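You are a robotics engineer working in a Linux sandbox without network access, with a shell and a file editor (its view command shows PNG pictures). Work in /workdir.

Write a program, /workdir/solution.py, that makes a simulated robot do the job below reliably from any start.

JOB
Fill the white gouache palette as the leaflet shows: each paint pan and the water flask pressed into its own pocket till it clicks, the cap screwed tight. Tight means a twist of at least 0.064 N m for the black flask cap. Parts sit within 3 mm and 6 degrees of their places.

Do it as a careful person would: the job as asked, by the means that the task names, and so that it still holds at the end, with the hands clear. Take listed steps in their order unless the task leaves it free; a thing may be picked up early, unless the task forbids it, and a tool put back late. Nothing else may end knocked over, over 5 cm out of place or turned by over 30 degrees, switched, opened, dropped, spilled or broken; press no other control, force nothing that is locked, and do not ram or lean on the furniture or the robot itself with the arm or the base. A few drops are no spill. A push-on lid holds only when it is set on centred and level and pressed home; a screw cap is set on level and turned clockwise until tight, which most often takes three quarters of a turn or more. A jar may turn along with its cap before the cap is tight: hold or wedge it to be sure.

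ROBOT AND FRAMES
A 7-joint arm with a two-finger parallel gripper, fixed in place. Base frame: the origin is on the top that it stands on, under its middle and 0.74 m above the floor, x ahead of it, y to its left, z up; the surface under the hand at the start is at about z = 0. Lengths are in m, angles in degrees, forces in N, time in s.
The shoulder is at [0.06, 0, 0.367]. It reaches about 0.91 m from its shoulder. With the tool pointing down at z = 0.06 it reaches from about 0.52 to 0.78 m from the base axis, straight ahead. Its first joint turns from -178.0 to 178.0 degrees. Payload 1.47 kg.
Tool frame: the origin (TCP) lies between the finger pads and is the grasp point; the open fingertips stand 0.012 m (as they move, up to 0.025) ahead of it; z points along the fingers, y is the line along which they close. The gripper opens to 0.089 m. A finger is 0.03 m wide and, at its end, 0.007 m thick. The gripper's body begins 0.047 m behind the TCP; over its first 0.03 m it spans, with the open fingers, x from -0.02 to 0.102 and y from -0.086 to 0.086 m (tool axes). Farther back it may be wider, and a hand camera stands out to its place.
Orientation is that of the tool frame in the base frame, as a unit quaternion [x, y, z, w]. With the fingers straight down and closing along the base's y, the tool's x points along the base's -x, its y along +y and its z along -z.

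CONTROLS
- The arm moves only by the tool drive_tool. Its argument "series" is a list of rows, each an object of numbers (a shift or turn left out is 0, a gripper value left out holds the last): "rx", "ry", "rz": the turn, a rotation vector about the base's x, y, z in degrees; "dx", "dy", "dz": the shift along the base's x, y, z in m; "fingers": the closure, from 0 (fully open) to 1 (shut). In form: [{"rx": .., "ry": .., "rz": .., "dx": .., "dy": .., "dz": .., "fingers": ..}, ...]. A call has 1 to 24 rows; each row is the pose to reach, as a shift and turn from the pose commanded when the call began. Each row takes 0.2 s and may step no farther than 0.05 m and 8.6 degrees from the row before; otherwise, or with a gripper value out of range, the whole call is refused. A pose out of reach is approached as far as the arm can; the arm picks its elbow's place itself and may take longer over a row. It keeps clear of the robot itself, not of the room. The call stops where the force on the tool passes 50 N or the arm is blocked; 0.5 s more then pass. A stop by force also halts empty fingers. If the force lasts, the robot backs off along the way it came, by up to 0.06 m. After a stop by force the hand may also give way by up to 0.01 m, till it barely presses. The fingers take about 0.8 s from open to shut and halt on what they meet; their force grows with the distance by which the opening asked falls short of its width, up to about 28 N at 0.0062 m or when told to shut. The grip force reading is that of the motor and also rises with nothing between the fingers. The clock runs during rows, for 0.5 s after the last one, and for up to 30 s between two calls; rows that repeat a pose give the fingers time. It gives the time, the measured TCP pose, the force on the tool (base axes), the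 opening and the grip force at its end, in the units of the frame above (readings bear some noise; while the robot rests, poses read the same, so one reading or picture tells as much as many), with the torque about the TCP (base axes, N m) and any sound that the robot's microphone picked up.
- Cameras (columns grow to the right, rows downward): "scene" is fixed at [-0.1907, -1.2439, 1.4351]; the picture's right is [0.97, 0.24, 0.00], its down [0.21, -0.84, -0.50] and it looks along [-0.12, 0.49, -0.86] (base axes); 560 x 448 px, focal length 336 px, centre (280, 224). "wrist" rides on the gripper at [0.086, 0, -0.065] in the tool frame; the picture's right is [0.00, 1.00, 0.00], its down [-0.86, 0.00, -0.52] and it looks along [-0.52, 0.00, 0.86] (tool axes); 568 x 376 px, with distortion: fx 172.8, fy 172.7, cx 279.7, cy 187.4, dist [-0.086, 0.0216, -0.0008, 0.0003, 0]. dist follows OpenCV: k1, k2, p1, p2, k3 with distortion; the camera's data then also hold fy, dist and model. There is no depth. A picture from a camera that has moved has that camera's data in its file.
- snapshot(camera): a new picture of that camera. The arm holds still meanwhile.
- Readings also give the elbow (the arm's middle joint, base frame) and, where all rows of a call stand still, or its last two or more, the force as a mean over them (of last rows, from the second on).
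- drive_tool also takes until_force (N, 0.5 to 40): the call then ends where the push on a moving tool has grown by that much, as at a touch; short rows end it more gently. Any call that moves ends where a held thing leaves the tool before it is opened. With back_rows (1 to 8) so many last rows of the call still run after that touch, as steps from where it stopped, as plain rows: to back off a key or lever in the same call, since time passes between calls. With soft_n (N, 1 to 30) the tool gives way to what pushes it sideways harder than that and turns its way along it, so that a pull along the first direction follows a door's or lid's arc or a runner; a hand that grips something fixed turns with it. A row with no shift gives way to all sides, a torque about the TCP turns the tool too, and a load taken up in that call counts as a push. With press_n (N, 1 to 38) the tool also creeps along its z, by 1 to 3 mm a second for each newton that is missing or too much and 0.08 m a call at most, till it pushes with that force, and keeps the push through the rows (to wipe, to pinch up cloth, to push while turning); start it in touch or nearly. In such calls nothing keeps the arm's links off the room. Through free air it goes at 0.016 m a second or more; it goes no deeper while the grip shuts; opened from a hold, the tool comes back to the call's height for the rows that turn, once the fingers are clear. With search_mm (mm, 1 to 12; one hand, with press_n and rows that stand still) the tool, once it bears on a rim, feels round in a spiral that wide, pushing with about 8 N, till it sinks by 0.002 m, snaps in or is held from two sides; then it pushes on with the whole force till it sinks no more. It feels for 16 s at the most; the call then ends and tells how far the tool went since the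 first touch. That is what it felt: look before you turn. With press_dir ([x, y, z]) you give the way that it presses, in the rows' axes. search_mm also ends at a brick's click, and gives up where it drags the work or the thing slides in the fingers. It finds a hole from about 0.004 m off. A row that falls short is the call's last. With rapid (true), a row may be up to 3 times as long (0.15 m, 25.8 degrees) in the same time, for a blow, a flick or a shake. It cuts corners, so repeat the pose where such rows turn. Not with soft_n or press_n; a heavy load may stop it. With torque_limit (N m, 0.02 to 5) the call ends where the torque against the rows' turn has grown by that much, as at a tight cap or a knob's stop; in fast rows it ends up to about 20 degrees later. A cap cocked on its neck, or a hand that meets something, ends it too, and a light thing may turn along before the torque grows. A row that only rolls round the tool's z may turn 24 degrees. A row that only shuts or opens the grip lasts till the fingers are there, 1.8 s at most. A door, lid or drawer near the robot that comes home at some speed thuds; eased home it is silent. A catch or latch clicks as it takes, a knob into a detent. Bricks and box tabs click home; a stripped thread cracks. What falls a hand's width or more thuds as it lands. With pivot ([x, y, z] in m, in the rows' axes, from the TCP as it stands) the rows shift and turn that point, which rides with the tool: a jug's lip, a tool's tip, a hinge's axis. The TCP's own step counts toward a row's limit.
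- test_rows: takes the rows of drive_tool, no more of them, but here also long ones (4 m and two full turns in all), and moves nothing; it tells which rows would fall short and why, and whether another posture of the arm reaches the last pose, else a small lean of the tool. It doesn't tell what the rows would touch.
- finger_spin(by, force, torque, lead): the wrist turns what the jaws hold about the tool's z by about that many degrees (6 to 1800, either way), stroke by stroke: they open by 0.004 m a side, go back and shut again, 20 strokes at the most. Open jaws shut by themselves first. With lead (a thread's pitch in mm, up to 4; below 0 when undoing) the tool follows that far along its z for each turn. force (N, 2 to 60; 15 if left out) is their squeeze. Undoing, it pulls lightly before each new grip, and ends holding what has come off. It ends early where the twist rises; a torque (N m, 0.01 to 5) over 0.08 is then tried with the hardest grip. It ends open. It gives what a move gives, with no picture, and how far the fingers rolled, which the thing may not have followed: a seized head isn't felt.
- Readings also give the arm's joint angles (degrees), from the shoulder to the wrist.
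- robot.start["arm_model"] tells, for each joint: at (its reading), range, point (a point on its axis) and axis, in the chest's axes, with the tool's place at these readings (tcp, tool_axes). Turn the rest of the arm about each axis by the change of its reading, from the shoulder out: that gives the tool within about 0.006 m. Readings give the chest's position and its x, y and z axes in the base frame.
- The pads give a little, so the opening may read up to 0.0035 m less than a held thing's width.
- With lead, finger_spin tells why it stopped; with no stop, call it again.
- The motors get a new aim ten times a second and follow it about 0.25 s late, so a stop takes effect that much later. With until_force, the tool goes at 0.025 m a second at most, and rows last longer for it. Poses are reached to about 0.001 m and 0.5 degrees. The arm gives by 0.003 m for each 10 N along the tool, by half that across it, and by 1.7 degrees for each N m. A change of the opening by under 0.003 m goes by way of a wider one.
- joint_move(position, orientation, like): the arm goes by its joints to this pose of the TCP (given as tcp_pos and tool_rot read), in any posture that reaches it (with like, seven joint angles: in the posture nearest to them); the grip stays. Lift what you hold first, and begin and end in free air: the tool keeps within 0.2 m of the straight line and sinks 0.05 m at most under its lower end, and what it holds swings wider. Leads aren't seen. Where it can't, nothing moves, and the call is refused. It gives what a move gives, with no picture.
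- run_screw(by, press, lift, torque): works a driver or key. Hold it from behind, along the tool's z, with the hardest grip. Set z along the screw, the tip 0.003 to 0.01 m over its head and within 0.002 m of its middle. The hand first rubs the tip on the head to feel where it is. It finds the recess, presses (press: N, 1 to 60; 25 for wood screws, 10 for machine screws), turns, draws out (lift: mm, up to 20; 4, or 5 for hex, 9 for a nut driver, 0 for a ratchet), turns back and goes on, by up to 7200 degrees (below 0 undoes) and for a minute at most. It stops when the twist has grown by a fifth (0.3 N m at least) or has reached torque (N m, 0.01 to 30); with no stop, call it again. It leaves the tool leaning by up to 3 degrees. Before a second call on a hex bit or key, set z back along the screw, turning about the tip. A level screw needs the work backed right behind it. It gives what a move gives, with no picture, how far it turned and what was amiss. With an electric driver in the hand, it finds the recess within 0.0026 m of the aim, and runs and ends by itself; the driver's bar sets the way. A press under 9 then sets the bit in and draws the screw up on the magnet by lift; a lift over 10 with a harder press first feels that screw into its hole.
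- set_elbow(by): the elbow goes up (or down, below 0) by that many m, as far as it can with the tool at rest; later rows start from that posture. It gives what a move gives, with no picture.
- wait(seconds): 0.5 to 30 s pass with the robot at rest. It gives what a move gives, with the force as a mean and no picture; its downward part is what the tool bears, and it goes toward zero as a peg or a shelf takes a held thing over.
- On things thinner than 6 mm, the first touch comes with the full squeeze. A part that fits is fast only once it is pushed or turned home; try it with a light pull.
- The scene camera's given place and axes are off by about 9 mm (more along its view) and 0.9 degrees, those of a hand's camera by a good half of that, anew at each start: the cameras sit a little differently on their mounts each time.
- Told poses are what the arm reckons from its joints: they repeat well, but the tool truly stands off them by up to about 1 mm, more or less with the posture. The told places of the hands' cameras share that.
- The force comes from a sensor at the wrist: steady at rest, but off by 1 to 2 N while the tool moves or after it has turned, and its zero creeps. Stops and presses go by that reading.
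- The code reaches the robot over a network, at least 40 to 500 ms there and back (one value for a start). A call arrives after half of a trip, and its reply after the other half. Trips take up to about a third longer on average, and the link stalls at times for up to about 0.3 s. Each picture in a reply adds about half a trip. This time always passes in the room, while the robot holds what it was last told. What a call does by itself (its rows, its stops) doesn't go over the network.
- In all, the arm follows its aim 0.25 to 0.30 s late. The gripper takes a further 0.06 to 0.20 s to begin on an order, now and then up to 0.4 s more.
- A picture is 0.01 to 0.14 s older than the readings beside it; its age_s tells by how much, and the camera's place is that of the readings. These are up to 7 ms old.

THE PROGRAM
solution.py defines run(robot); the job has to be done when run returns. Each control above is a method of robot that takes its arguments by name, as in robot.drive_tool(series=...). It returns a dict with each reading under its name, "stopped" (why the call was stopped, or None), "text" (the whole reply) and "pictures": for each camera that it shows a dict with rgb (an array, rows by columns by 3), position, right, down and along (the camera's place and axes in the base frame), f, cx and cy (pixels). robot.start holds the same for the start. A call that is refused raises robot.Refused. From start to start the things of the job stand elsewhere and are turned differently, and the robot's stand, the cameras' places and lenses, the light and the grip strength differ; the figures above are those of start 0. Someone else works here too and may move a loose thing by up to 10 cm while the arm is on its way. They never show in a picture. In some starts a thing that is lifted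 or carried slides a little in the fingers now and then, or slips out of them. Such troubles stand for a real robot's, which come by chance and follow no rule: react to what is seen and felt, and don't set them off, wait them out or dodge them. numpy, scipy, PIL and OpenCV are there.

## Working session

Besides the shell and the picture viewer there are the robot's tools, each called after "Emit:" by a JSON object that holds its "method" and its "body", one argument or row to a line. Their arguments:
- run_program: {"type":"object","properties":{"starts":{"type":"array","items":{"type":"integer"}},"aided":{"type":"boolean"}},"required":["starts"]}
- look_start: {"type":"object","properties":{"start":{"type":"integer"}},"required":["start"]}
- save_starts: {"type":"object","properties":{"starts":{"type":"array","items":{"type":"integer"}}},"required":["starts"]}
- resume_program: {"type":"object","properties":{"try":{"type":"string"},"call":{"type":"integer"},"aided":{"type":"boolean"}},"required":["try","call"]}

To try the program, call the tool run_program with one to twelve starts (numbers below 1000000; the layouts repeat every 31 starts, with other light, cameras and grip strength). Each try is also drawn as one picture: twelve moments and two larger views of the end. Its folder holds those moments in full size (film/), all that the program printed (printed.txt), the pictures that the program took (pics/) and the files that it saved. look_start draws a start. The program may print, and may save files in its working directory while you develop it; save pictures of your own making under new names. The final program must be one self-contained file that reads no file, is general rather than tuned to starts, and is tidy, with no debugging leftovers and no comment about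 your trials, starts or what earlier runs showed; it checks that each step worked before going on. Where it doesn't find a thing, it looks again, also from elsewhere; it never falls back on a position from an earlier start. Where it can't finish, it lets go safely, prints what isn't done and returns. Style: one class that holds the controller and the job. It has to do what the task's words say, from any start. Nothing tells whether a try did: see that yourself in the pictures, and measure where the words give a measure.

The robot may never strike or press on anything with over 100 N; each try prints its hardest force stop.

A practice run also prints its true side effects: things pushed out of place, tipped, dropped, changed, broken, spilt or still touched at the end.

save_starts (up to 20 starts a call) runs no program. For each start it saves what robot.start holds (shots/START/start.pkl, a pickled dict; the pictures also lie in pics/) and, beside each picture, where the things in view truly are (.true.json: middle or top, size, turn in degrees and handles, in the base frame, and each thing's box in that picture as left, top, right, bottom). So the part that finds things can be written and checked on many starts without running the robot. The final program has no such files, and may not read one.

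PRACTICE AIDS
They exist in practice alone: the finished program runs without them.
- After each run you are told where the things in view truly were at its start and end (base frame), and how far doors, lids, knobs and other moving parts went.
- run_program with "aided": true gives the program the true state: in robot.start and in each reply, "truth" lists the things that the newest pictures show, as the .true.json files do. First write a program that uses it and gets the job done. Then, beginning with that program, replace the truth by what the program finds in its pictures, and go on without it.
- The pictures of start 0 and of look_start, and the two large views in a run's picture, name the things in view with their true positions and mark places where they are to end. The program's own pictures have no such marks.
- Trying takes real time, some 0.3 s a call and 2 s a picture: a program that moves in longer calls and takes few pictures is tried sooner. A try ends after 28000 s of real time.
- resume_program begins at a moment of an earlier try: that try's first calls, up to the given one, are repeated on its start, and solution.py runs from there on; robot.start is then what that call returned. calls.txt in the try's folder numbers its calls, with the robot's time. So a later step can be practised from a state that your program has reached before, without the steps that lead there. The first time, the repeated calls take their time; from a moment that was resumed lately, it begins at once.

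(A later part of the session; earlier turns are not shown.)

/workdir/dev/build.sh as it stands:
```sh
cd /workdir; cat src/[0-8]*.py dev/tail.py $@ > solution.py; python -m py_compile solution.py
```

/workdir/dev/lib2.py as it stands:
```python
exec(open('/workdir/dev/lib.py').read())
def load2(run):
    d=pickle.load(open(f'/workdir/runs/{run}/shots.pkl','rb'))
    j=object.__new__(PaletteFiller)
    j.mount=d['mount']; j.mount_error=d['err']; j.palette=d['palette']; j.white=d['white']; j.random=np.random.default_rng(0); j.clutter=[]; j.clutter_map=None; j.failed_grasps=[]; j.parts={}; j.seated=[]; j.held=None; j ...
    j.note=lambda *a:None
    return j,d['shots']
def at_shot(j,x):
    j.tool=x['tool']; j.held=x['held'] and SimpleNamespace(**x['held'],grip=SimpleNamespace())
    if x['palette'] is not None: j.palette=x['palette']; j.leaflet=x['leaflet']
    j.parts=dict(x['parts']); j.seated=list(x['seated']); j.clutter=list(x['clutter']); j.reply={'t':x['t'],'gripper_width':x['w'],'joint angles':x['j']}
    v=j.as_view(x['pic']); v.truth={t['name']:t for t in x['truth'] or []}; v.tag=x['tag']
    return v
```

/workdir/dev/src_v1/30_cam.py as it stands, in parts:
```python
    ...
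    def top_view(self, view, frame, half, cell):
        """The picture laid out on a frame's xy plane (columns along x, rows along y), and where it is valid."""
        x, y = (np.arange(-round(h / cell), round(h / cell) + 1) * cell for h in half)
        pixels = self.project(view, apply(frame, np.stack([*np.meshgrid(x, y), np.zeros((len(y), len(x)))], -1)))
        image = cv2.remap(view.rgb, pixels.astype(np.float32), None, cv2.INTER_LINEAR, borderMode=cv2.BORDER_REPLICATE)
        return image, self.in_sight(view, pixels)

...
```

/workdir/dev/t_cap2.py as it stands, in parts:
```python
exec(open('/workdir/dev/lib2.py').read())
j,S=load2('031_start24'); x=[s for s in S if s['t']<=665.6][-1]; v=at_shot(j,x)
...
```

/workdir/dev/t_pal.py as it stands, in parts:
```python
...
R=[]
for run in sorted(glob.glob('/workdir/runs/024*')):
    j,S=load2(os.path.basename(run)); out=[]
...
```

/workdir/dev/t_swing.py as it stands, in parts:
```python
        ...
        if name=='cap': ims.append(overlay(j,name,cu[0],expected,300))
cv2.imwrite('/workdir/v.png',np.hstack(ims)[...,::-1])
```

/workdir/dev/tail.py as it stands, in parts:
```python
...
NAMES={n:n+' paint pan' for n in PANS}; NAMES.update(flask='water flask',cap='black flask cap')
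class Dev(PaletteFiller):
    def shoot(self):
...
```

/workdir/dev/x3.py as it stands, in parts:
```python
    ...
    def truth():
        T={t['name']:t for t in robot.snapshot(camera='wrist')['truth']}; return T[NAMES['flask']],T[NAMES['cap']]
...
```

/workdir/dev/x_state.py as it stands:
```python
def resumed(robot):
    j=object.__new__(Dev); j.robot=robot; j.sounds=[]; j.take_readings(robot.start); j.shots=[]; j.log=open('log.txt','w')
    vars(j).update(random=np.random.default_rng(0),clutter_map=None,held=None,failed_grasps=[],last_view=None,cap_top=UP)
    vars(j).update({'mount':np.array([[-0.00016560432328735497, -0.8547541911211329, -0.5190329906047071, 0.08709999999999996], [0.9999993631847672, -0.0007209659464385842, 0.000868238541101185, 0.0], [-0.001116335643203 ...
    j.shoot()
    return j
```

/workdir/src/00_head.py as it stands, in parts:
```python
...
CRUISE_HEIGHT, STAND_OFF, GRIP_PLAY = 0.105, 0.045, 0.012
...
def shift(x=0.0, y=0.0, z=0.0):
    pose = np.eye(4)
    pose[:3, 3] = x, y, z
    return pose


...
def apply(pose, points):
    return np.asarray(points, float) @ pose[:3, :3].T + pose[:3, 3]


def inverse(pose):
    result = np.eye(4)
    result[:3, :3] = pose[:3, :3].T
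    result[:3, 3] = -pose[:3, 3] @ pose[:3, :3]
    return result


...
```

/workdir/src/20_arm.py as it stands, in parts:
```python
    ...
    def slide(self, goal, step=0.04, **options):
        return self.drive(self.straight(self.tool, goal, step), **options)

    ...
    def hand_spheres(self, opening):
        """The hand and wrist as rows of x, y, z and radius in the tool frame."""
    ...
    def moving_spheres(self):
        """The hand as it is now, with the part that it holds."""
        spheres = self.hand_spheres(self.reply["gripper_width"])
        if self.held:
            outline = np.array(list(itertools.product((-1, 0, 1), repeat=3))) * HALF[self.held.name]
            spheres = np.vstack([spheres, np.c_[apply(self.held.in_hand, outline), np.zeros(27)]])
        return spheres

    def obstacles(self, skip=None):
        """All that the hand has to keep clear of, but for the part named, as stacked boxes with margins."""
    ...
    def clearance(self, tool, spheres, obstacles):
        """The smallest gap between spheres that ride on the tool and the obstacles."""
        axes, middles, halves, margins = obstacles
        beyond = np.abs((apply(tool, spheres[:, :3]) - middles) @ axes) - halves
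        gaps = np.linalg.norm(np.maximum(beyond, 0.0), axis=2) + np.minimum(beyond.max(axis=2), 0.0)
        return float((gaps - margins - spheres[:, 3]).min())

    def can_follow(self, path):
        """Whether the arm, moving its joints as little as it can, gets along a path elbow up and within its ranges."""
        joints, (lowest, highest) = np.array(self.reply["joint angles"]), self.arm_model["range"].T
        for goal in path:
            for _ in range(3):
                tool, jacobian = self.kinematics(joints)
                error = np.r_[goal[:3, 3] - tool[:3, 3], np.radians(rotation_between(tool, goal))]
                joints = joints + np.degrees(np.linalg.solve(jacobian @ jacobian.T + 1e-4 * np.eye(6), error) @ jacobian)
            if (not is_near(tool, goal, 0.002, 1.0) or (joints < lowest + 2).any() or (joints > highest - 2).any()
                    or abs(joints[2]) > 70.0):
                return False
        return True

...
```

Emit:
{"method": "run_program", "body": {
  "starts": [33,40,43,44,46,49,51,52,53,54],
  "aided": true
}}

```text
start 33: the program ran to its end; ended at 441 s after 324 calls; force stops 0; side effects: none; picture: runs/032_start33/film.png
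truly, at the start (base frame, m): yellow paint pan middle [0.424, -0.095, 0.016], turned -11.0 degrees; orange paint pan middle [0.81, -0.266, 0.007], turned -22.0 degrees; blue paint pan middle [0.338, 0.14, 0.016], turned -57.0 degrees; brown paint pan middle [0.585, 0.012, 0.016], turned 170.0 degrees; water flask middle [0.661, -0.377, 0.031], turned 111.0 degrees; black flask cap middle [0.711, -0.218, 0.017], turned -36.0 degrees; white gouache palette middle [0.523, -0.057, 0.02], turned -45.0 degrees; gouache work board middle [0.523, -0.057, 0.008], turned -45.0 degrees
truly, at the end (base frame, m): yellow paint pan middle [0.437, -0.001, 0.026], turned -46.0 degrees; orange paint pan middle [0.456, -0.02, 0.026], turned -45.0 degrees; red paint pan middle [0.475, -0.039, 0.026], turned -45.0 degrees; blue paint pan middle [0.494, -0.058, 0.026], turned -45.0 degrees; green paint pan middle [0.513, -0.078, 0.026], turned 135.0 degrees; brown paint pan middle [0.532, -0.097, 0.026], turned 134.0 degrees; water flask middle [0.588, -0.122, 0.045], turned 135.0 degrees; black flask cap middle [0.588, -0.122, 0.067], turned -39.0 degrees; white gouache palette middle [0.523, -0.056, 0.02], turned -45.0 degrees; gouache work board middle [0.523, -0.057, 0.008], turned -45.0 degrees; gouache set leaflet middle [0.668, 0.158, 0.133], turned -45.0 degrees
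[1] yellow centring the arm False [-47.4, 0.0, -2.0, 113.3, 0.0, 66.7, 130.6]
[161] red centring the arm False [21.0, 9.1, 15.3, 156.2, -9.1, 15.2, 135.1]
[171] red centring the arm False [24.5, 9.3, 5.4, 154.9, -3.6, 15.7, -101.8]
[422] cap   spin [-1.6  0.5  2.1] 709.0 the twist at the wrist rose to the torque asked for
[424] cap   pressing again flask
[438] cap inspected 8
The palette is filled and the cap is tight.
catches 7 {'snap', 'pop'} cpu 29 shots 65

start 40: the program ran to its end; ended at 542 s after 372 calls; force stops 0; side effects: none; picture: runs/032_start40/film.png
truly, at the start (base frame, m): yellow paint pan middle [0.298, 0.088, 0.016], turned -65.0 degrees; orange paint pan middle [0.761, -0.11, 0.014], turned -37.0 degrees; red paint pan middle [0.361, -0.104, 0.007], turned -116.0 degrees; blue paint pan middle [0.314, -0.03, 0.015], turned 126.0 degrees; green paint pan middle [0.668, -0.05, 0.016], turned -88.0 degrees; brown paint pan middle [0.458, 0.176, 0.016], turned 141.0 degrees; water flask middle [0.636, -0.328, 0.035], turned -84.0 degrees; black flask cap middle [0.718, -0.354, 0.008], turned -96.0 degrees; white gouache palette middle [0.523, -0.057, 0.02], turned -45.0 degrees; gouache work board middle [0.523, -0.057, 0.008], turned -45.0 degrees
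truly, at the end (base frame, m): yellow paint pan middle [0.437, -0.001, 0.026], turned -45.0 degrees; orange paint pan middle [0.456, -0.02, 0.026], turned -45.0 degrees; red paint pan middle [0.475, -0.04, 0.026], turned -45.0 degrees; blue paint pan middle [0.494, -0.059, 0.026], turned 135.0 degrees; green paint pan middle [0.513, -0.078, 0.026], turned -45.0 degrees; brown paint pan middle [0.532, -0.097, 0.026], turned 135.0 degrees; water flask middle [0.587, -0.122, 0.045], turned -45.0 degrees; black flask cap middle [0.587, -0.122, 0.067], turned -17.0 degrees; white gouache palette middle [0.523, -0.057, 0.02], turned -45.0 degrees; gouache work board middle [0.523, -0.057, 0.008], turned -45.0 degrees; gouache set leaflet middle [0.679, 0.144, 0.133], turned -45.0 degrees
[268] brown   pressing again green
[355] cap SETBACK the arm was stopped (stopped in row 12: the held thing left the tool; the commanded pose i
[521] cap   spin [-0.3 -0.3  1.8] 708.0 the twist at the wrist rose to the torque asked for
[523] cap   pressing again flask
[539] cap inspected 8
The palette is filled and the cap is tight.
catches 7 {'snap', 'pop'} cpu 53 shots 76

start 43: the program ran to its end; ended at 508 s after 320 calls; force stops 0; side effects: none; picture: runs/032_start43/film.png
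truly, at the start (base frame, m): yellow paint pan middle [0.256, 0.488, 0.016], turned -7.0 degrees; red paint pan middle [0.359, 0.529, 0.016], turned 50.0 degrees; blue paint pan middle [0.192, 0.434, 0.011], turned -5.0 degrees; green paint pan middle [0.444, 0.046, 0.016], turned -28.0 degrees; brown paint pan middle [0.441, 0.485, 0.016], turned -109.0 degrees; water flask middle [0.352, -0.063, 0.035], turned 40.0 degrees; black flask cap middle [0.215, 0.153, 0.017], turned -126.0 degrees; white gouache palette middle [0.33, 0.24, 0.02], turned -90.0 degrees; gouache work board middle [0.33, 0.24, 0.008], turned -90.0 degrees; gouache set leaflet middle [0.592, 0.24, 0.133], turned -90.0 degrees
truly, at the end (base frame, m): yellow paint pan middle [0.308, 0.34, 0.026], turned -90.0 degrees; orange paint pan middle [0.308, 0.313, 0.026], turned -90.0 degrees; red paint pan middle [0.308, 0.286, 0.026], turned -90.0 degrees; blue paint pan middle [0.308, 0.259, 0.026], turned -90.0 degrees; green paint pan middle [0.308, 0.232, 0.026], turned -90.0 degrees; brown paint pan middle [0.307, 0.205, 0.026], turned -90.0 degrees; water flask middle [0.329, 0.148, 0.045], turned 90.0 degrees; black flask cap middle [0.329, 0.148, 0.067], turned -148.0 degrees; white gouache palette middle [0.33, 0.24, 0.02], turned -90.0 degrees; gouache work board middle [0.33, 0.24, 0.008], turned -90.0 degrees; gouache set leaflet middle [0.592, 0.24, 0.133], turned -90.0 degrees
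[83] yellow SETBACK it is no longer there
[367] cap centring the arm False [39.0, -1.8, 0.4, 167.4, -1.6, 14.5, -94.3]
[379] cap centring the arm False [17.9, -2.0, 22.6, 167.5, 3.8, 14.4, 126.9]
[483] cap   spin [-0.6  0.6 -0.5] 680.0 the twist at the wrist rose to the torque asked for
[486] cap   pressing again flask
[504] cap inspected 8
The palette is filled and the cap is tight.
catches 7 {'pop', 'snap'} cpu 31 shots 67

start 44: the program ran to its end; ended at 208 s after 145 calls; force stops 2, the hardest at 50 N; side effects: none; picture: runs/032_start44/film.png
truly, at the start (base frame, m): orange paint pan middle [0.785, -0.169, 0.015], turned 17.0 degrees; red paint pan middle [0.511, 0.125, 0.016], turned -104.0 degrees; green paint pan middle [0.42, -0.088, 0.016], turned -172.0 degrees; brown paint pan middle [0.315, 0.17, 0.016], turned 115.0 degrees; water flask middle [0.639, -0.155, 0.035], turned -129.0 degrees; black flask cap middle [0.708, -0.253, 0.013], turned 164.0 degrees; white gouache palette middle [0.488, -0.021, 0.02], turned -45.0 degrees; gouache work board middle [0.488, -0.021, 0.008], turned -45.0 degrees
truly, at the end (base frame, m): yellow paint pan middle [0.512, 0.337, 0.007], turned -142.0 degrees; orange paint pan middle [0.785, -0.169, 0.015], turned 17.0 degrees; red paint pan middle [0.511, 0.125, 0.016], turned -104.0 degrees; blue paint pan middle [0.217, 0.208, 0.007], turned -102.0 degrees; brown paint pan middle [0.315, 0.17, 0.016], turned 115.0 degrees; water flask middle [0.639, -0.155, 0.035], turned -129.0 degrees; black flask cap middle [0.708, -0.253, 0.013], turned 164.0 degrees; teal t-shirt middle [0.229, 0.447, 0.036], its own corners (two of the hem, then the upper outer ends) [[0.21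, 0.453, 0.025], [0.221, 0.435, 0.005], [0.285, 0.476, 0.005], [0.172, 0.356, 0.012]], the middle of its top edge [0.27, 0.4, 0.005], 19% lying open; sample basket middle [0.226, 0.438, 0.03], turned -45.0 degrees; gouache set leaflet middle [0.693, 0.148, 0.133], turned -45.0 degrees
[96] yellow SETBACK the arm was stopped (stopped in row 9: the held thing left the tool; the commanded pose is
[105] yellow searching for yellow
[137] yellow SETBACK the grip missed it
[156] yellow SETBACK there is no room for the hand
[167] yellow SETBACK there is no room for the hand
[179] yellow SETBACK there is no room for the hand
[190] yellow SETBACK there is no room for the hand
[201] yellow SETBACK the arm was stopped (stopped in row 5: the force on the tool passed its limit at 50 N (the
[205] yellow SETBACK the arm was stopped (stopped in row 4: the force on the tool passed its limit at 50 N (the
Stopped: yellow: the arm was stopped (stopped in row 4: the force on the tool passed its limit at 50 N (the readings are from after the stop); the commanded pose is now the measured one). Not done: yellow, orange, red, blue, green, brown, flask, cap.
catches 0 set() cpu 35 shots 34

start 46: the program ran to its end; ended at 466 s after 303 calls; force stops 0; side effects: none; picture: runs/032_start46/film.png
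truly, at the start (base frame, m): yellow paint pan middle [0.494, 0.198, 0.007], turned 77.0 degrees; orange paint pan middle [0.707, -0.287, 0.016], turned 32.0 degrees; red paint pan middle [0.62, -0.008, 0.016], turned 36.0 degrees; blue paint pan middle [0.296, -0.158, 0.007], turned -32.0 degrees; green paint pan middle [0.558, -0.217, 0.016], turned 86.0 degrees; brown paint pan middle [0.331, 0.057, 0.014], turned -106.0 degrees; water flask middle [0.744, -0.403, 0.035], turned 125.0 degrees; black flask cap middle [0.578, -0.399, 0.008], turned -13.0 degrees
truly, at the end (base frame, m): yellow paint pan middle [0.507, -0.073, 0.026], turned 135.0 degrees; orange paint pan middle [0.526, -0.092, 0.026], turned -45.0 degrees; red paint pan middle [0.546, -0.111, 0.026], turned 134.0 degrees; blue paint pan middle [0.565, -0.13, 0.026], turned -45.0 degrees; green paint pan middle [0.584, -0.149, 0.026], turned 135.0 degrees; brown paint pan middle [0.603, -0.168, 0.026], turned 135.0 degrees; water flask middle [0.659, -0.193, 0.045], turned 135.0 degrees; black flask cap middle [0.659, -0.193, 0.067], turned 16.0 degrees; white gouache palette middle [0.594, -0.128, 0.02], turned -45.0 degrees; gouache work board middle [0.594, -0.127, 0.008], turned -45.0 degrees; gouache set leaflet middle [0.832, -0.01, 0.133], turned -42.0 degrees
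[224] brown searching for brown
[245] brown centring the arm False [7.7, 2.2, -2.2, 163.9, 1.4, 14.0, -130.9]
[440] cap   spin [-0. -0. -0.] 709.0 the twist at the wrist rose to the torque asked for
[442] cap   pressing again flask
[462] cap inspected 8
The palette is filled and the cap is tight.
catches 7 {'snap', 'pop'} cpu 29 shots 67

start 49: the program ran to its end; ended at 406 s after 278 calls; force stops 0; side effects: none; picture: runs/032_start49/film.png
truly, at the start (base frame, m): yellow paint pan middle [0.576, -0.309, 0.016], turned -94.0 degrees; orange paint pan middle [0.378, -0.239, 0.016], turned 115.0 degrees; red paint pan middle [0.596, -0.197, 0.013], turned -165.0 degrees; blue paint pan middle [0.624, -0.444, 0.016], turned 8.0 degrees; green paint pan middle [0.111, -0.433, 0.016], turned 35.0 degrees; brown paint pan middle [0.589, -0.372, 0.016], turned 5.0 degrees; water flask middle [0.434, -0.432, 0.035], turned -131.0 degrees; black flask cap middle [0.085, -0.225, 0.017], turned -87.0 degrees; checked neckerchief middle [-0.169, -0.492, 0.021], its own corners [[-0.206, -0.464, 0.001], [-0.12, -0.391, 0.004], [-0.106, -0.465, 0.025], [-0.257, -0.62, 0.001]], 26% lying open; white gouache palette middle [0.34, -0.33, 0.02], turned 180.0 degrees; gouache work board middle [0.34, -0.33, 0.008], turned 180.0 degrees; gouache set leaflet middle [0.37, -0.583, 0.133], turned 177.0 degrees
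truly, at the end (base frame, m): yellow paint pan middle [0.439, -0.307, 0.026], turned 180.0 degrees; orange paint pan middle [0.412, -0.307, 0.026], turned 0.0 degrees; red paint pan middle [0.385, -0.307, 0.026], turned 180.0 degrees; blue paint pan middle [0.358, -0.307, 0.026], turned 179.0 degrees; green paint pan middle [0.331, -0.307, 0.026], turned 1.0 degrees; brown paint pan middle [0.304, -0.307, 0.026], turned 0.0 degrees; water flask middle [0.247, -0.329, 0.045], turned 179.0 degrees; black flask cap middle [0.247, -0.329, 0.067], turned -61.0 degrees; white gouache palette middle [0.339, -0.329, 0.02], turned -180.0 degrees; gouache work board middle [0.34, -0.33, 0.008], turned -180.0 degrees; gouache set leaflet middle [0.37, -0.583, 0.133], turned 177.0 degrees
[200] green SETBACK it is no longer there
[299] cap centring the arm False [-72.7, -1.2, -17.9, 166.6, -2.4, 14.6, -88.4]
[308] cap centring the arm False [-60.1, 4.4, -22.6, 159.5, 5.4, 16.5, 136.9]
[382] cap   spin [-0.4  0.3  1. ] 717.0 the twist at the wrist rose to the torque asked for
[384] cap   pressing again flask
[402] cap inspected 8
The palette is filled and the cap is tight.
catches 7 {'snap', 'pop'} cpu 24 shots 61

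start 51: the program ran to its end; ended at 468 s after 275 calls; force stops 0; side effects: none; picture: runs/032_start51/film.png
truly, at the start (base frame, m): yellow paint pan middle [0.445, 0.279, 0.016], turned -142.0 degrees; red paint pan middle [0.37, 0.573, 0.016], turned -38.0 degrees; blue paint pan middle [0.45, 0.337, 0.016], turned -117.0 degrees; green paint pan middle [0.442, 0.076, 0.016], turned -166.0 degrees; water flask middle [0.356, 0.137, 0.035], turned -112.0 degrees; gouache set leaflet middle [0.6, 0.325, 0.133], turned -90.0 degrees; checked neckerchief middle [0.492, -0.168, 0.021], its own corners [[0.464, -0.206, 0.001], [0.391, -0.119, 0.004], [0.465, -0.106, 0.025], [0.62, -0.257, 0.001]], 26% lying open; white gouache palette middle [0.33, 0.34, 0.02], turned -90.0 degrees; gouache work board middle [0.33, 0.34, 0.008], turned -90.0 degrees
truly, at the end (base frame, m): yellow paint pan middle [0.308, 0.44, 0.026], turned -90.0 degrees; orange paint pan middle [0.308, 0.413, 0.026], turned -90.0 degrees; red paint pan middle [0.308, 0.386, 0.026], turned -90.0 degrees; blue paint pan middle [0.308, 0.359, 0.026], turned -90.0 degrees; green paint pan middle [0.308, 0.332, 0.026], turned -90.0 degrees; brown paint pan middle [0.309, 0.305, 0.026], turned -90.0 degrees; water flask middle [0.331, 0.248, 0.045], turned -90.0 degrees; black flask cap middle [0.331, 0.248, 0.067], turned -27.0 degrees; white gouache palette middle [0.33, 0.34, 0.02], turned -90.0 degrees; gouache work board middle [0.33, 0.34, 0.008], turned -90.0 degrees; gouache set leaflet middle [0.6, 0.325, 0.133], turned -90.0 degrees
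[41] yellow centring the arm False [25.8, -23.3, -10.2, 159.4, -6.0, 43.6, 140.9]
[438] cap   spin [-1.1 -0.4  1.8] 710.0 the twist at the wrist rose to the torque asked for
[441] cap   pressing again flask
[464] cap inspected 8
The palette is filled and the cap is tight.
catches 7 {'pop', 'snap'} cpu 23 shots 59

start 52: the program ran to its end; ended at 434 s after 289 calls; force stops 0; side effects: none; picture: runs/032_start52/film.png
truly, at the start (base frame, m): yellow paint pan middle [0.4, -0.057, 0.016], turned -147.0 degrees; orange paint pan middle [0.713, -0.081, 0.016], turned -96.0 degrees; red paint pan middle [0.622, 0.019, 0.016], turned 83.0 degrees; blue paint pan middle [0.422, 0.161, 0.016], turned -47.0 degrees; green paint pan middle [0.678, -0.224, 0.016], turned -60.0 degrees; brown paint pan middle [0.52, 0.116, 0.016], turned -128.0 degrees; water flask middle [0.804, -0.248, 0.035], turned 75.0 degrees; black flask cap middle [0.642, -0.419, 0.008], turned 29.0 degrees; white gouache palette middle [0.559, -0.092, 0.02], turned -45.0 degrees; gouache work board middle [0.559, -0.092, 0.008], turned -45.0 degrees; gouache set leaflet middle [0.792, 0.048, 0.133], turned -44.0 degrees; teal t-shirt middle [0.3, 0.376, 0.036], its own corners (two of the hem, then the upper outer ends) [[0.281, 0.383, 0.025], [0.291, 0.364, 0.005], [0.356, 0.405, 0.005], [0.242, 0.285, 0.012]], the middle of its top edge [0.341, 0.329, 0.005], 19% lying open; sample basket middle [0.297, 0.368, 0.03], turned -45.0 degrees
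truly, at the end (base frame, m): yellow paint pan middle [0.472, -0.037, 0.026], turned 134.0 degrees; orange paint pan middle [0.491, -0.056, 0.026], turned -45.0 degrees; red paint pan middle [0.51, -0.075, 0.026], turned 135.0 degrees; blue paint pan middle [0.529, -0.094, 0.026], turned -45.0 degrees; green paint pan middle [0.548, -0.113, 0.026], turned -45.0 degrees; brown paint pan middle [0.567, -0.132, 0.026], turned -45.0 degrees; water flask middle [0.623, -0.157, 0.045], turned 134.0 degrees; black flask cap middle [0.623, -0.157, 0.067], turned 44.0 degrees; white gouache palette middle [0.558, -0.092, 0.02], turned -45.0 degrees; gouache work board middle [0.559, -0.092, 0.008], turned -45.0 degrees; gouache set leaflet middle [0.792, 0.048, 0.133], turned -44.0 degrees
[326] cap SETBACK it is no longer there
[410] cap   spin [-0.7  0.3  0.5] 715.0 the twist at the wrist rose to the torque asked for
[412] cap   pressing again flask
[431] cap inspected 8
The palette is filled and the cap is tight.
catches 7 {'snap', 'pop'} cpu 26 shots 65

start 53: the program ran to its end; ended at 529 s after 321 calls; force stops 0; side effects: none; picture: runs/032_start53/film.png
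truly, at the start (base frame, m): orange paint pan middle [0.215, -0.161, 0.016], turned -122.0 degrees; red paint pan middle [0.416, 0.261, 0.012], turned -120.0 degrees; blue paint pan middle [0.442, -0.018, 0.016], turned -132.0 degrees; green paint pan middle [0.224, -0.408, 0.007], turned -10.0 degrees; brown paint pan middle [0.354, 0.248, 0.016], turned 125.0 degrees; water flask middle [0.469, -0.343, 0.032], turned 18.0 degrees; black flask cap middle [0.176, -0.377, 0.008], turned 149.0 degrees; gouache set leaflet middle [0.582, -0.056, 0.133], turned -92.0 degrees; white gouache palette middle [0.33, -0.06, 0.02], turned -90.0 degrees; gouache work board middle [0.33, -0.06, 0.008], turned -90.0 degrees
truly, at the end (base frame, m): yellow paint pan middle [0.308, 0.04, 0.026], turned 90.0 degrees; orange paint pan middle [0.308, 0.013, 0.026], turned -90.0 degrees; red paint pan middle [0.308, -0.014, 0.026], turned -91.0 degrees; blue paint pan middle [0.308, -0.041, 0.026], turned -90.0 degrees; green paint pan middle [0.308, -0.068, 0.026], turned 90.0 degrees; brown paint pan middle [0.308, -0.095, 0.026], turned 89.0 degrees; water flask middle [0.329, -0.152, 0.045], turned 90.0 degrees; black flask cap middle [0.329, -0.152, 0.067], turned -157.0 degrees; white gouache palette middle [0.33, -0.06, 0.02], turned -90.0 degrees; gouache work board middle [0.33, -0.06, 0.008], turned -90.0 degrees; gouache set leaflet middle [0.582, -0.056, 0.133], turned -92.0 degrees
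[124] orange centring the arm False [-24.6, 4.1, -21.3, 160.1, 5.3, 16.2, -140.9]
[193] red   pressing again orange
[343] brown   pressing again green
[503] cap   spin [-0.6 -0.3  3.1] 711.0 the twist at the wrist rose to the torque asked for
[506] cap   pressing again flask
[525] cap inspected 8
The palette is filled and the cap is tight.
catches 7 {'pop', 'snap'} cpu 26 shots 61

start 54: the program ran to its end; ended at 588 s after 378 calls; force stops 0; side effects: none; picture: runs/032_start54/film.png
truly, at the start (base frame, m): yellow paint pan middle [0.775, 0.186, 0.011], turned 119.0 degrees; orange paint pan middle [0.199, 0.007, 0.007], turned 84.0 degrees; red paint pan middle [0.588, 0.274, 0.016], turned 144.0 degrees; blue paint pan middle [0.57, 0.346, 0.016], turned 117.0 degrees; green paint pan middle [0.39, -0.19, 0.014], turned 77.0 degrees; brown paint pan middle [0.624, 0.307, 0.016], turned 150.0 degrees; water flask middle [0.326, 0.156, 0.015], turned -98.0 degrees; black flask cap middle [0.317, 0.064, 0.017], turned 170.0 degrees; white gouache palette middle [0.474, 0.078, 0.02], turned -135.0 degrees; gouache work board middle [0.474, 0.078, 0.008], turned -135.0 degrees
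truly, at the end (base frame, m): yellow paint pan middle [0.529, 0.164, 0.026], turned 45.0 degrees; orange paint pan middle [0.51, 0.145, 0.026], turned 45.0 degrees; red paint pan middle [0.491, 0.126, 0.026], turned 45.0 degrees; blue paint pan middle [0.472, 0.107, 0.026], turned 45.0 degrees; green paint pan middle [0.453, 0.088, 0.026], turned -135.0 degrees; brown paint pan middle [0.434, 0.069, 0.026], turned 45.0 degrees; water flask middle [0.409, 0.013, 0.045], turned 45.0 degrees; black flask cap middle [0.409, 0.013, 0.067], turned 164.0 degrees; white gouache palette middle [0.474, 0.078, 0.02], turned -135.0 degrees; gouache work board middle [0.474, 0.078, 0.008], turned -135.0 degrees; gouache set leaflet middle [0.659, -0.107, 0.133], turned -135.0 degrees
[145] orange SETBACK the fingers met something on their way down
[173] orange SETBACK the fingers met something on their way down
[185] orange centring the arm False [-12.3, -13.2, -10.1, 168.8, -5.6, 24.2, 118.0]
[204] orange SETBACK the fingers met something on their way down
[214] orange centring the arm False [-30.0, -13.0, 10.6, 168.4, 6.2, 24.8, 110.0]
[568] cap   spin [0.2 0.9 0.4] 706.0 the twist at the wrist rose to the torque asked for
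[570] cap   pressing again flask
[585] cap inspected 8
The palette is filled and the cap is tight.
catches 7 {'snap', 'pop'} cpu 59 shots 76
```

```bash
cd /workdir; sed -n '8,$p' runs/032_start44/log.txt | cut -c1-150; echo; sed -n '/\] orange$/,/\] red$/p' runs/032_start54/log.txt | grep -v shift| cut -c1-130 | head -40
```

```text
[66]    fit yellow 3 [0.64 0.95] [-335.  126.    7.] 0
[66]    fit orange 3 [0.67 0.96] [315. 105.  15.] 28
[66]    fit red 3 [0.66 0.96] [-87. 120.  16.] 0
[66]    fit blue 3 [0.51 0.93] [-354.  -30.    7.] 0
[66]    fit green 3 [0.51 0.91] [ -1. -95.  16.] 0
[66]    fit brown 3 [0.58 0.69] [-257.   13.   16.] 0
[66]    fit flask 3 [0.57 1.  ] [201.  12.  35.] 0
[66]    fit cap 3 [0.67 1.  ] [320.  -8.  13.] 24
[66] yellow
[78]    fit yellow 2 [0.58 0.96] [-335.  126.    7.] 0
[86]   grip 5.59 spin 90 kind [0.02, -18.0, 0.0, -0.005, -0.0025] square False
[88]    near yellow 0.7 0.99
[88]   shift [-0.3  0.2  0. ]
[96]   stopped drive_tool stopped in row 9: the held thing left the tool; the commanded pose is now the measured one
[96] SETBACK the arm was stopped (stopped in row 9: the held thing left the tool; the commanded pose is now the measured one)
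[100] yellow
[105]    fit yellow 2 [0.26 0.  ] [-108.   68.   23.] 138
[105]    fit yellow 1 [0.42 0.  ] [-258.  175.    7.] 180
[105]    fit yellow 2 [0.38 0.  ] [-76. -23.  19.] 171
[105] searching for yellow
[112]    fit yellow 1 [0.61 0.6 ] [-252.  173.    7.] 180
[121]    fit yellow 2 [0.71 0.75] [-253.  173.    7.] 180
[131]   grip 27.75 spin 180 kind [0.032, 150.0, 0.0, 0.005, -0.005] square False
[133]    near yellow 0.69 0.99
[133]   shift [1.7 1.7 0. ]
[137] SETBACK the grip missed it
[142] yellow
[150]    fit yellow 2 [0.25 0.02] [-265.  151.   24.] 114
[150]    fit yellow 1 [0.62 0.04] [-237.  270.    8.] 176
[156]    fit yellow 2 [0.67 0.89] [-237.  270.    7.] 180
[156] SETBACK there is no room for the hand
[162] yellow
[167]    fit yellow 2 [0.63 0.87] [-237.  270.    7.] 180
[167] SETBACK there is no room for the hand
[174] yellow
[179]    fit yellow 2 [0.63 0.89] [-237.  270.    7.] 180
[179] SETBACK there is no room for the hand
[185] yellow
[190]    fit yellow 2 [0.62 0.85] [-237.  270.    7.] 180
[190] SETBACK there is no room for the hand
[197] yellow
[201]   stopped drive_tool stopped in row 5: the force on the tool passed its limit at 50 N (the readings are from after the stop); the commanded pose
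[201] SETBACK the arm was stopped (stopped in row 5: the force on the tool passed its limit at 50 N (the readings are from after the stop); the comman
[203] yellow
[205]   stopped drive_tool stopped in row 4: the force on the tool passed its limit at 50 N (the readings are from after the stop); the commanded pose
[205] SETBACK the arm was stopped (stopped in row 4: the force on the tool passed its limit at 50 N (the readings are from after the stop); the comman

[123] orange
[132]    fit orange 2 [0.57 1.  ] [ 244. -144.    7.] 0
[141]   grip 10.57 spin 90 kind [0.02, -24.0, 0.0, -0.01, 0.0] square False
[142]    near orange 0.65 1.0
[145] SETBACK the fingers met something on their way down
[147] orange
[157]    fit orange 2 [0.59 0.99] [ 244. -144.    7.] 0
[169]   grip 12.98 spin 90 kind [0.02, -24.0, 0.0, -0.01, 0.0] square False
[170]    near orange 0.65 1.0
[173] SETBACK the fingers met something on their way down
[175] orange
[185]    fit orange 2 [0.6  0.99] [ 244. -144.    7.] 0
[185] centring the arm False [-12.3, -13.2, -10.1, 168.8, -5.6, 24.2, 118.0]
[200]   grip 15.06 spin 270 kind [0.02, -24.0, 0.0, -0.01, 0.0] square False
[201]    near orange 0.65 1.0
[204] SETBACK the fingers met something on their way down
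[206] orange
[214]    fit orange 2 [0.58 0.99] [ 244. -145.    7.] 0
[214] centring the arm False [-30.0, -13.0, 10.6, 168.4, 6.2, 24.8, 110.0]
[230]   grip 15.96 spin 90 kind [0.02, -12.0, -18.0, 0.0, -0.005] square False
[231]    near orange 0.66 0.99
[240]   to spot [ -90. -210.   10.] 12
[242]   set down [-0.0004 -0.0006 -0.0016] [0.1, -0.1, 0.7]
[244] orange
[252]    fit orange 2 [0.68 1.  ] [ -90. -211.    7.] 0
[259]   grip 0.54 spin 0 kind [0.032, 0.0, 0.0, 0.0, 0.0] square True
[260]    near orange 0.74 1.0
[269]   to seat [-73. -22.  26.] 0
[269]   TRUE in hand [1.2 0.4 0.8] 0
[269] palette fit [-0.1  -0.16 -0.06 -0.03] 115 117
[269]   in hand 0.3 -2.5 1.02 [0.67 1.  ]
[271]   lined up [-0.4  0.9  8.8] [ 0.  -0.   0.1]
[275]   heard snap
[275]   lowered [-0.   0.4 -0. ] [0.4, -0.6, 0.4]
[277]    near orange 0.74 1.0
[277]   at orange [ 0.4 -0.4  0. ] [ 0.   0.  -0.4]
[277] red
```

View /workdir/runs/032_start44/film.png

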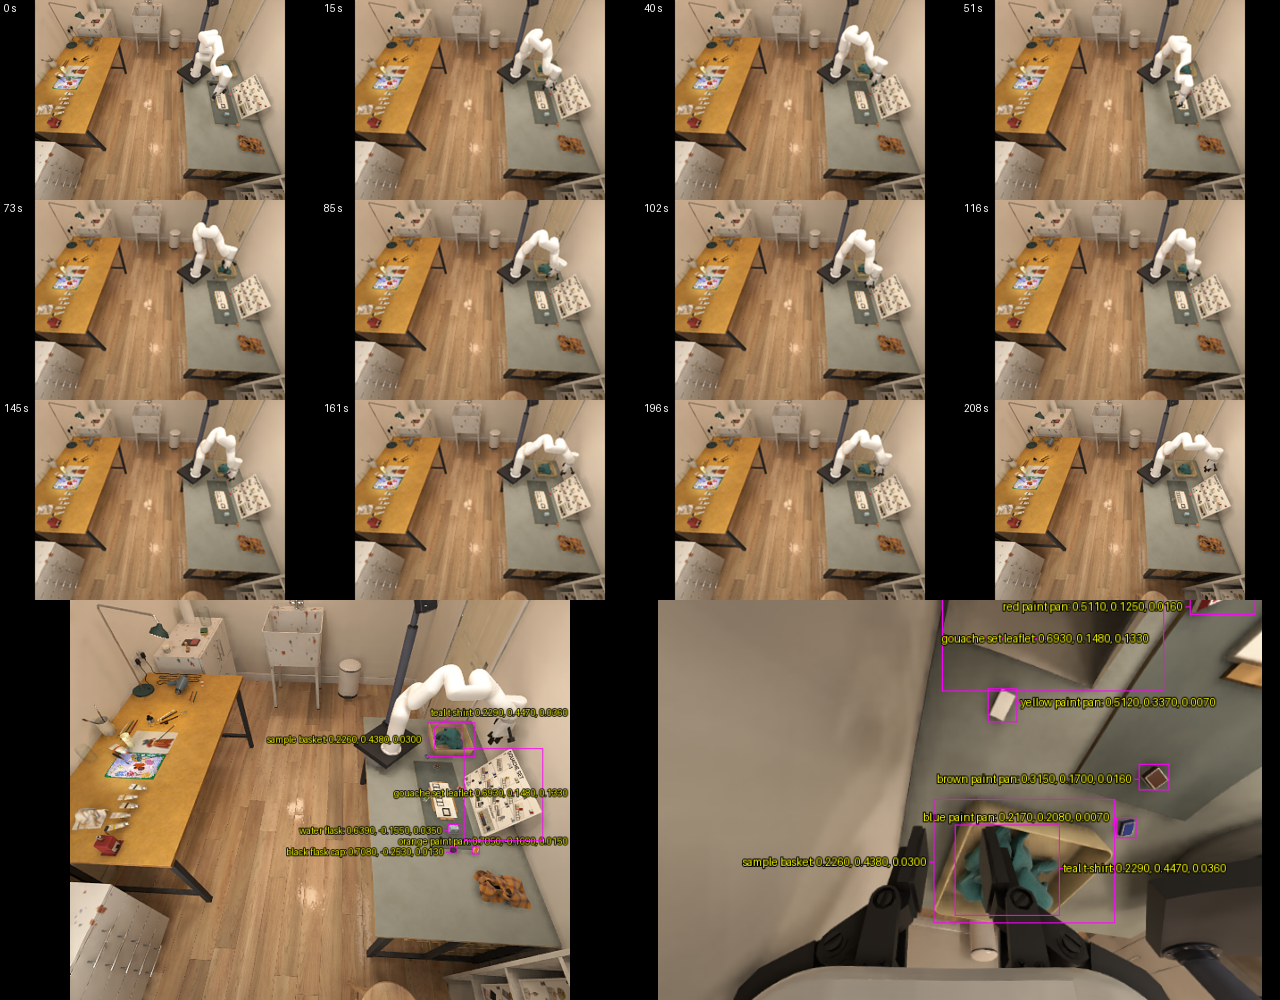

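```bash
cd /workdir; cat > dev/t_wall.py <<'E'
exec(open('/workdir/dev/lib2.py').read())
import os
ims=[]
for run in sorted(glob.glob('/workdir/runs/032*'))+sorted(glob.glob('/workdir/runs/024*'))[:2]:
    run=os.path.basename(run); j,S=load2(run); x=S[0]; P=j.palette; v=at_shot(j,x)
    im,ok=j.top_view(v,P,(0.7,0.5),0.004); im=(im*ok[...,None]).clip(0,255).astype(np.uint8)[::-1].copy()
    for y in (0.3,0.35,0.4,-0.3,-0.35): cv2.line(im,(0,int((0.5-y)/0.004)),(350,int((0.5-y)/0.004)),(255,0,0) if abs(y)==0.35 else (0,255,255),1)
    cv2.putText(im,run[4:],(3,245),0,0.5,(0,255,0)); ims.append(im)
cv2.imwrite('/workdir/v.png',np.vstack([np.hstack(ims[i:i+4]) for i in range(0,12,4)])[...,::-1])
j,S=load2('032_start44'); last=None
for x in S:
    v=at_shot(j,x); t=v.truth.get(NAMES['yellow'])
    if t and t['centre']!=last: last=t['centre']; print(x['t'],x['tag'],apply(inverse(j.palette),last).round(3),t['yaw'],t['tilt'])
for x in S[-4:]: print(x['t'],apply(inverse(j.palette),x['tool'][:3,3]).round(3),(inverse(j.palette)@x['tool'])[:3,0].round(2))
E
python dev/t_wall.py
```

```text
3.2 find_palette [-0.334  0.125  0.007] 65.0 0
101.8 look_closely [-0.252  0.172  0.007] -142.0 180
146.7 look_closely [-0.236  0.269  0.007] -142.0 180
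178.6 [-0.328  0.287  0.092] [0.87 0.5  0.  ]
187.0 [-0.329  0.288  0.092] [0.87 0.5  0.  ]
189.8 [-0.308  0.21   0.092] [ 1. -0. -0.]
198.7 [-0.308  0.211  0.093] [ 1. -0.  0.]
```

View /workdir/v.png

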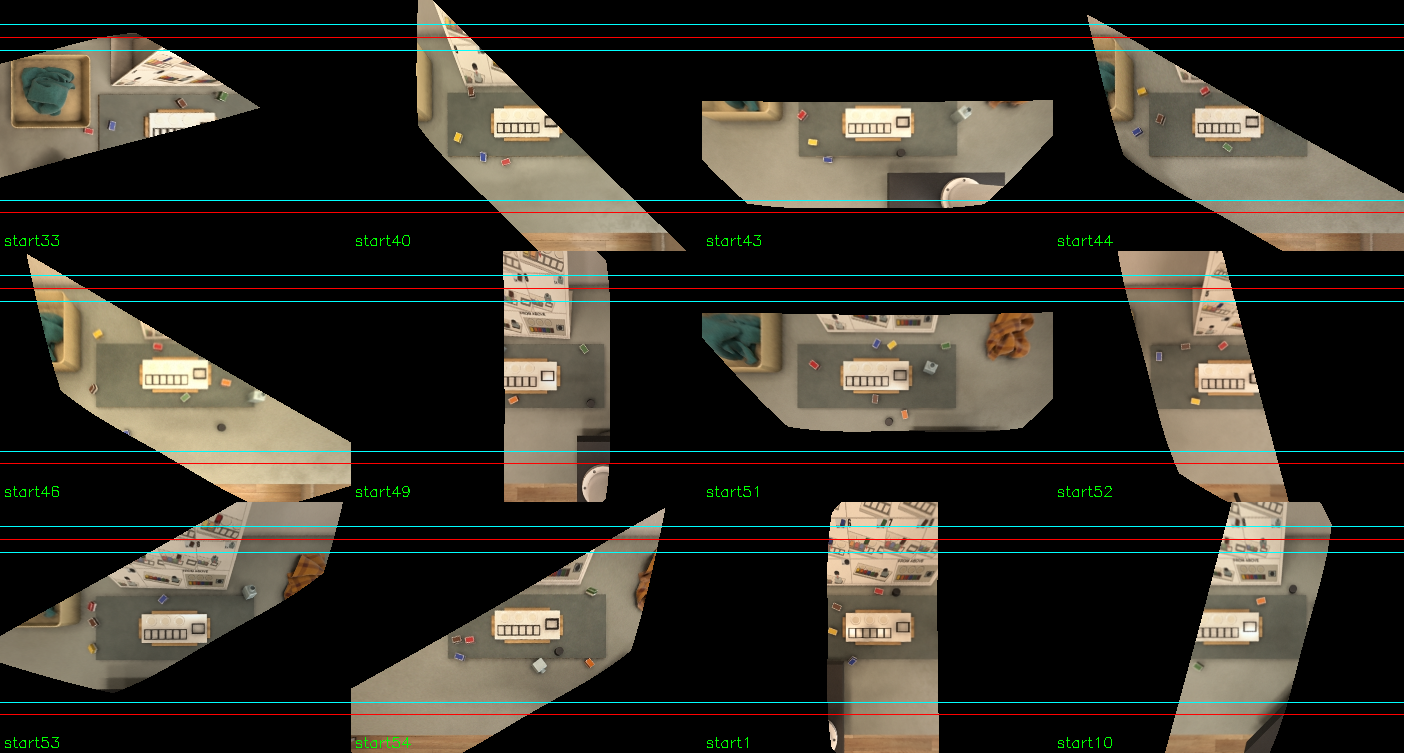

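```bash
cd /workdir; python dev/mkresume.py 032_start54 143; cat > dev/x6.py <<'E'

def run(robot):
    j=resumed(robot)
    print(j.tool.round(3),j.reply['joint angles'],j.reply['gripper_width'])
    g=j.tool@shift(z=STAND_OFF)
    for k in range(2):
        j.slide(g,0.005,until_force=6.0); print(((inverse(g)@j.tool)[:3,3]*1e3).round(1),j.reply['text'][:520].replace('\n',' | '))
    j.shoot()
    sp=j.hand_spheres(j.reply['gripper_width']); ob=j.obstacles(skip='orange')
    for i in range(len(ob[0])):
        o=tuple(a[i:i+1] for a in ob); c=[j.clearance(j.tool,s[None],o) for s in sp]
        if min(c)<0.012: print(i,o[1].round(3),round(min(c),4),sp[np.argmin(c)].round(3))
E
sh dev/build.sh dev/x_state.py dev/x6.py
```

```text
call 95 pick_up 142.1 ['yellow'] held None
```

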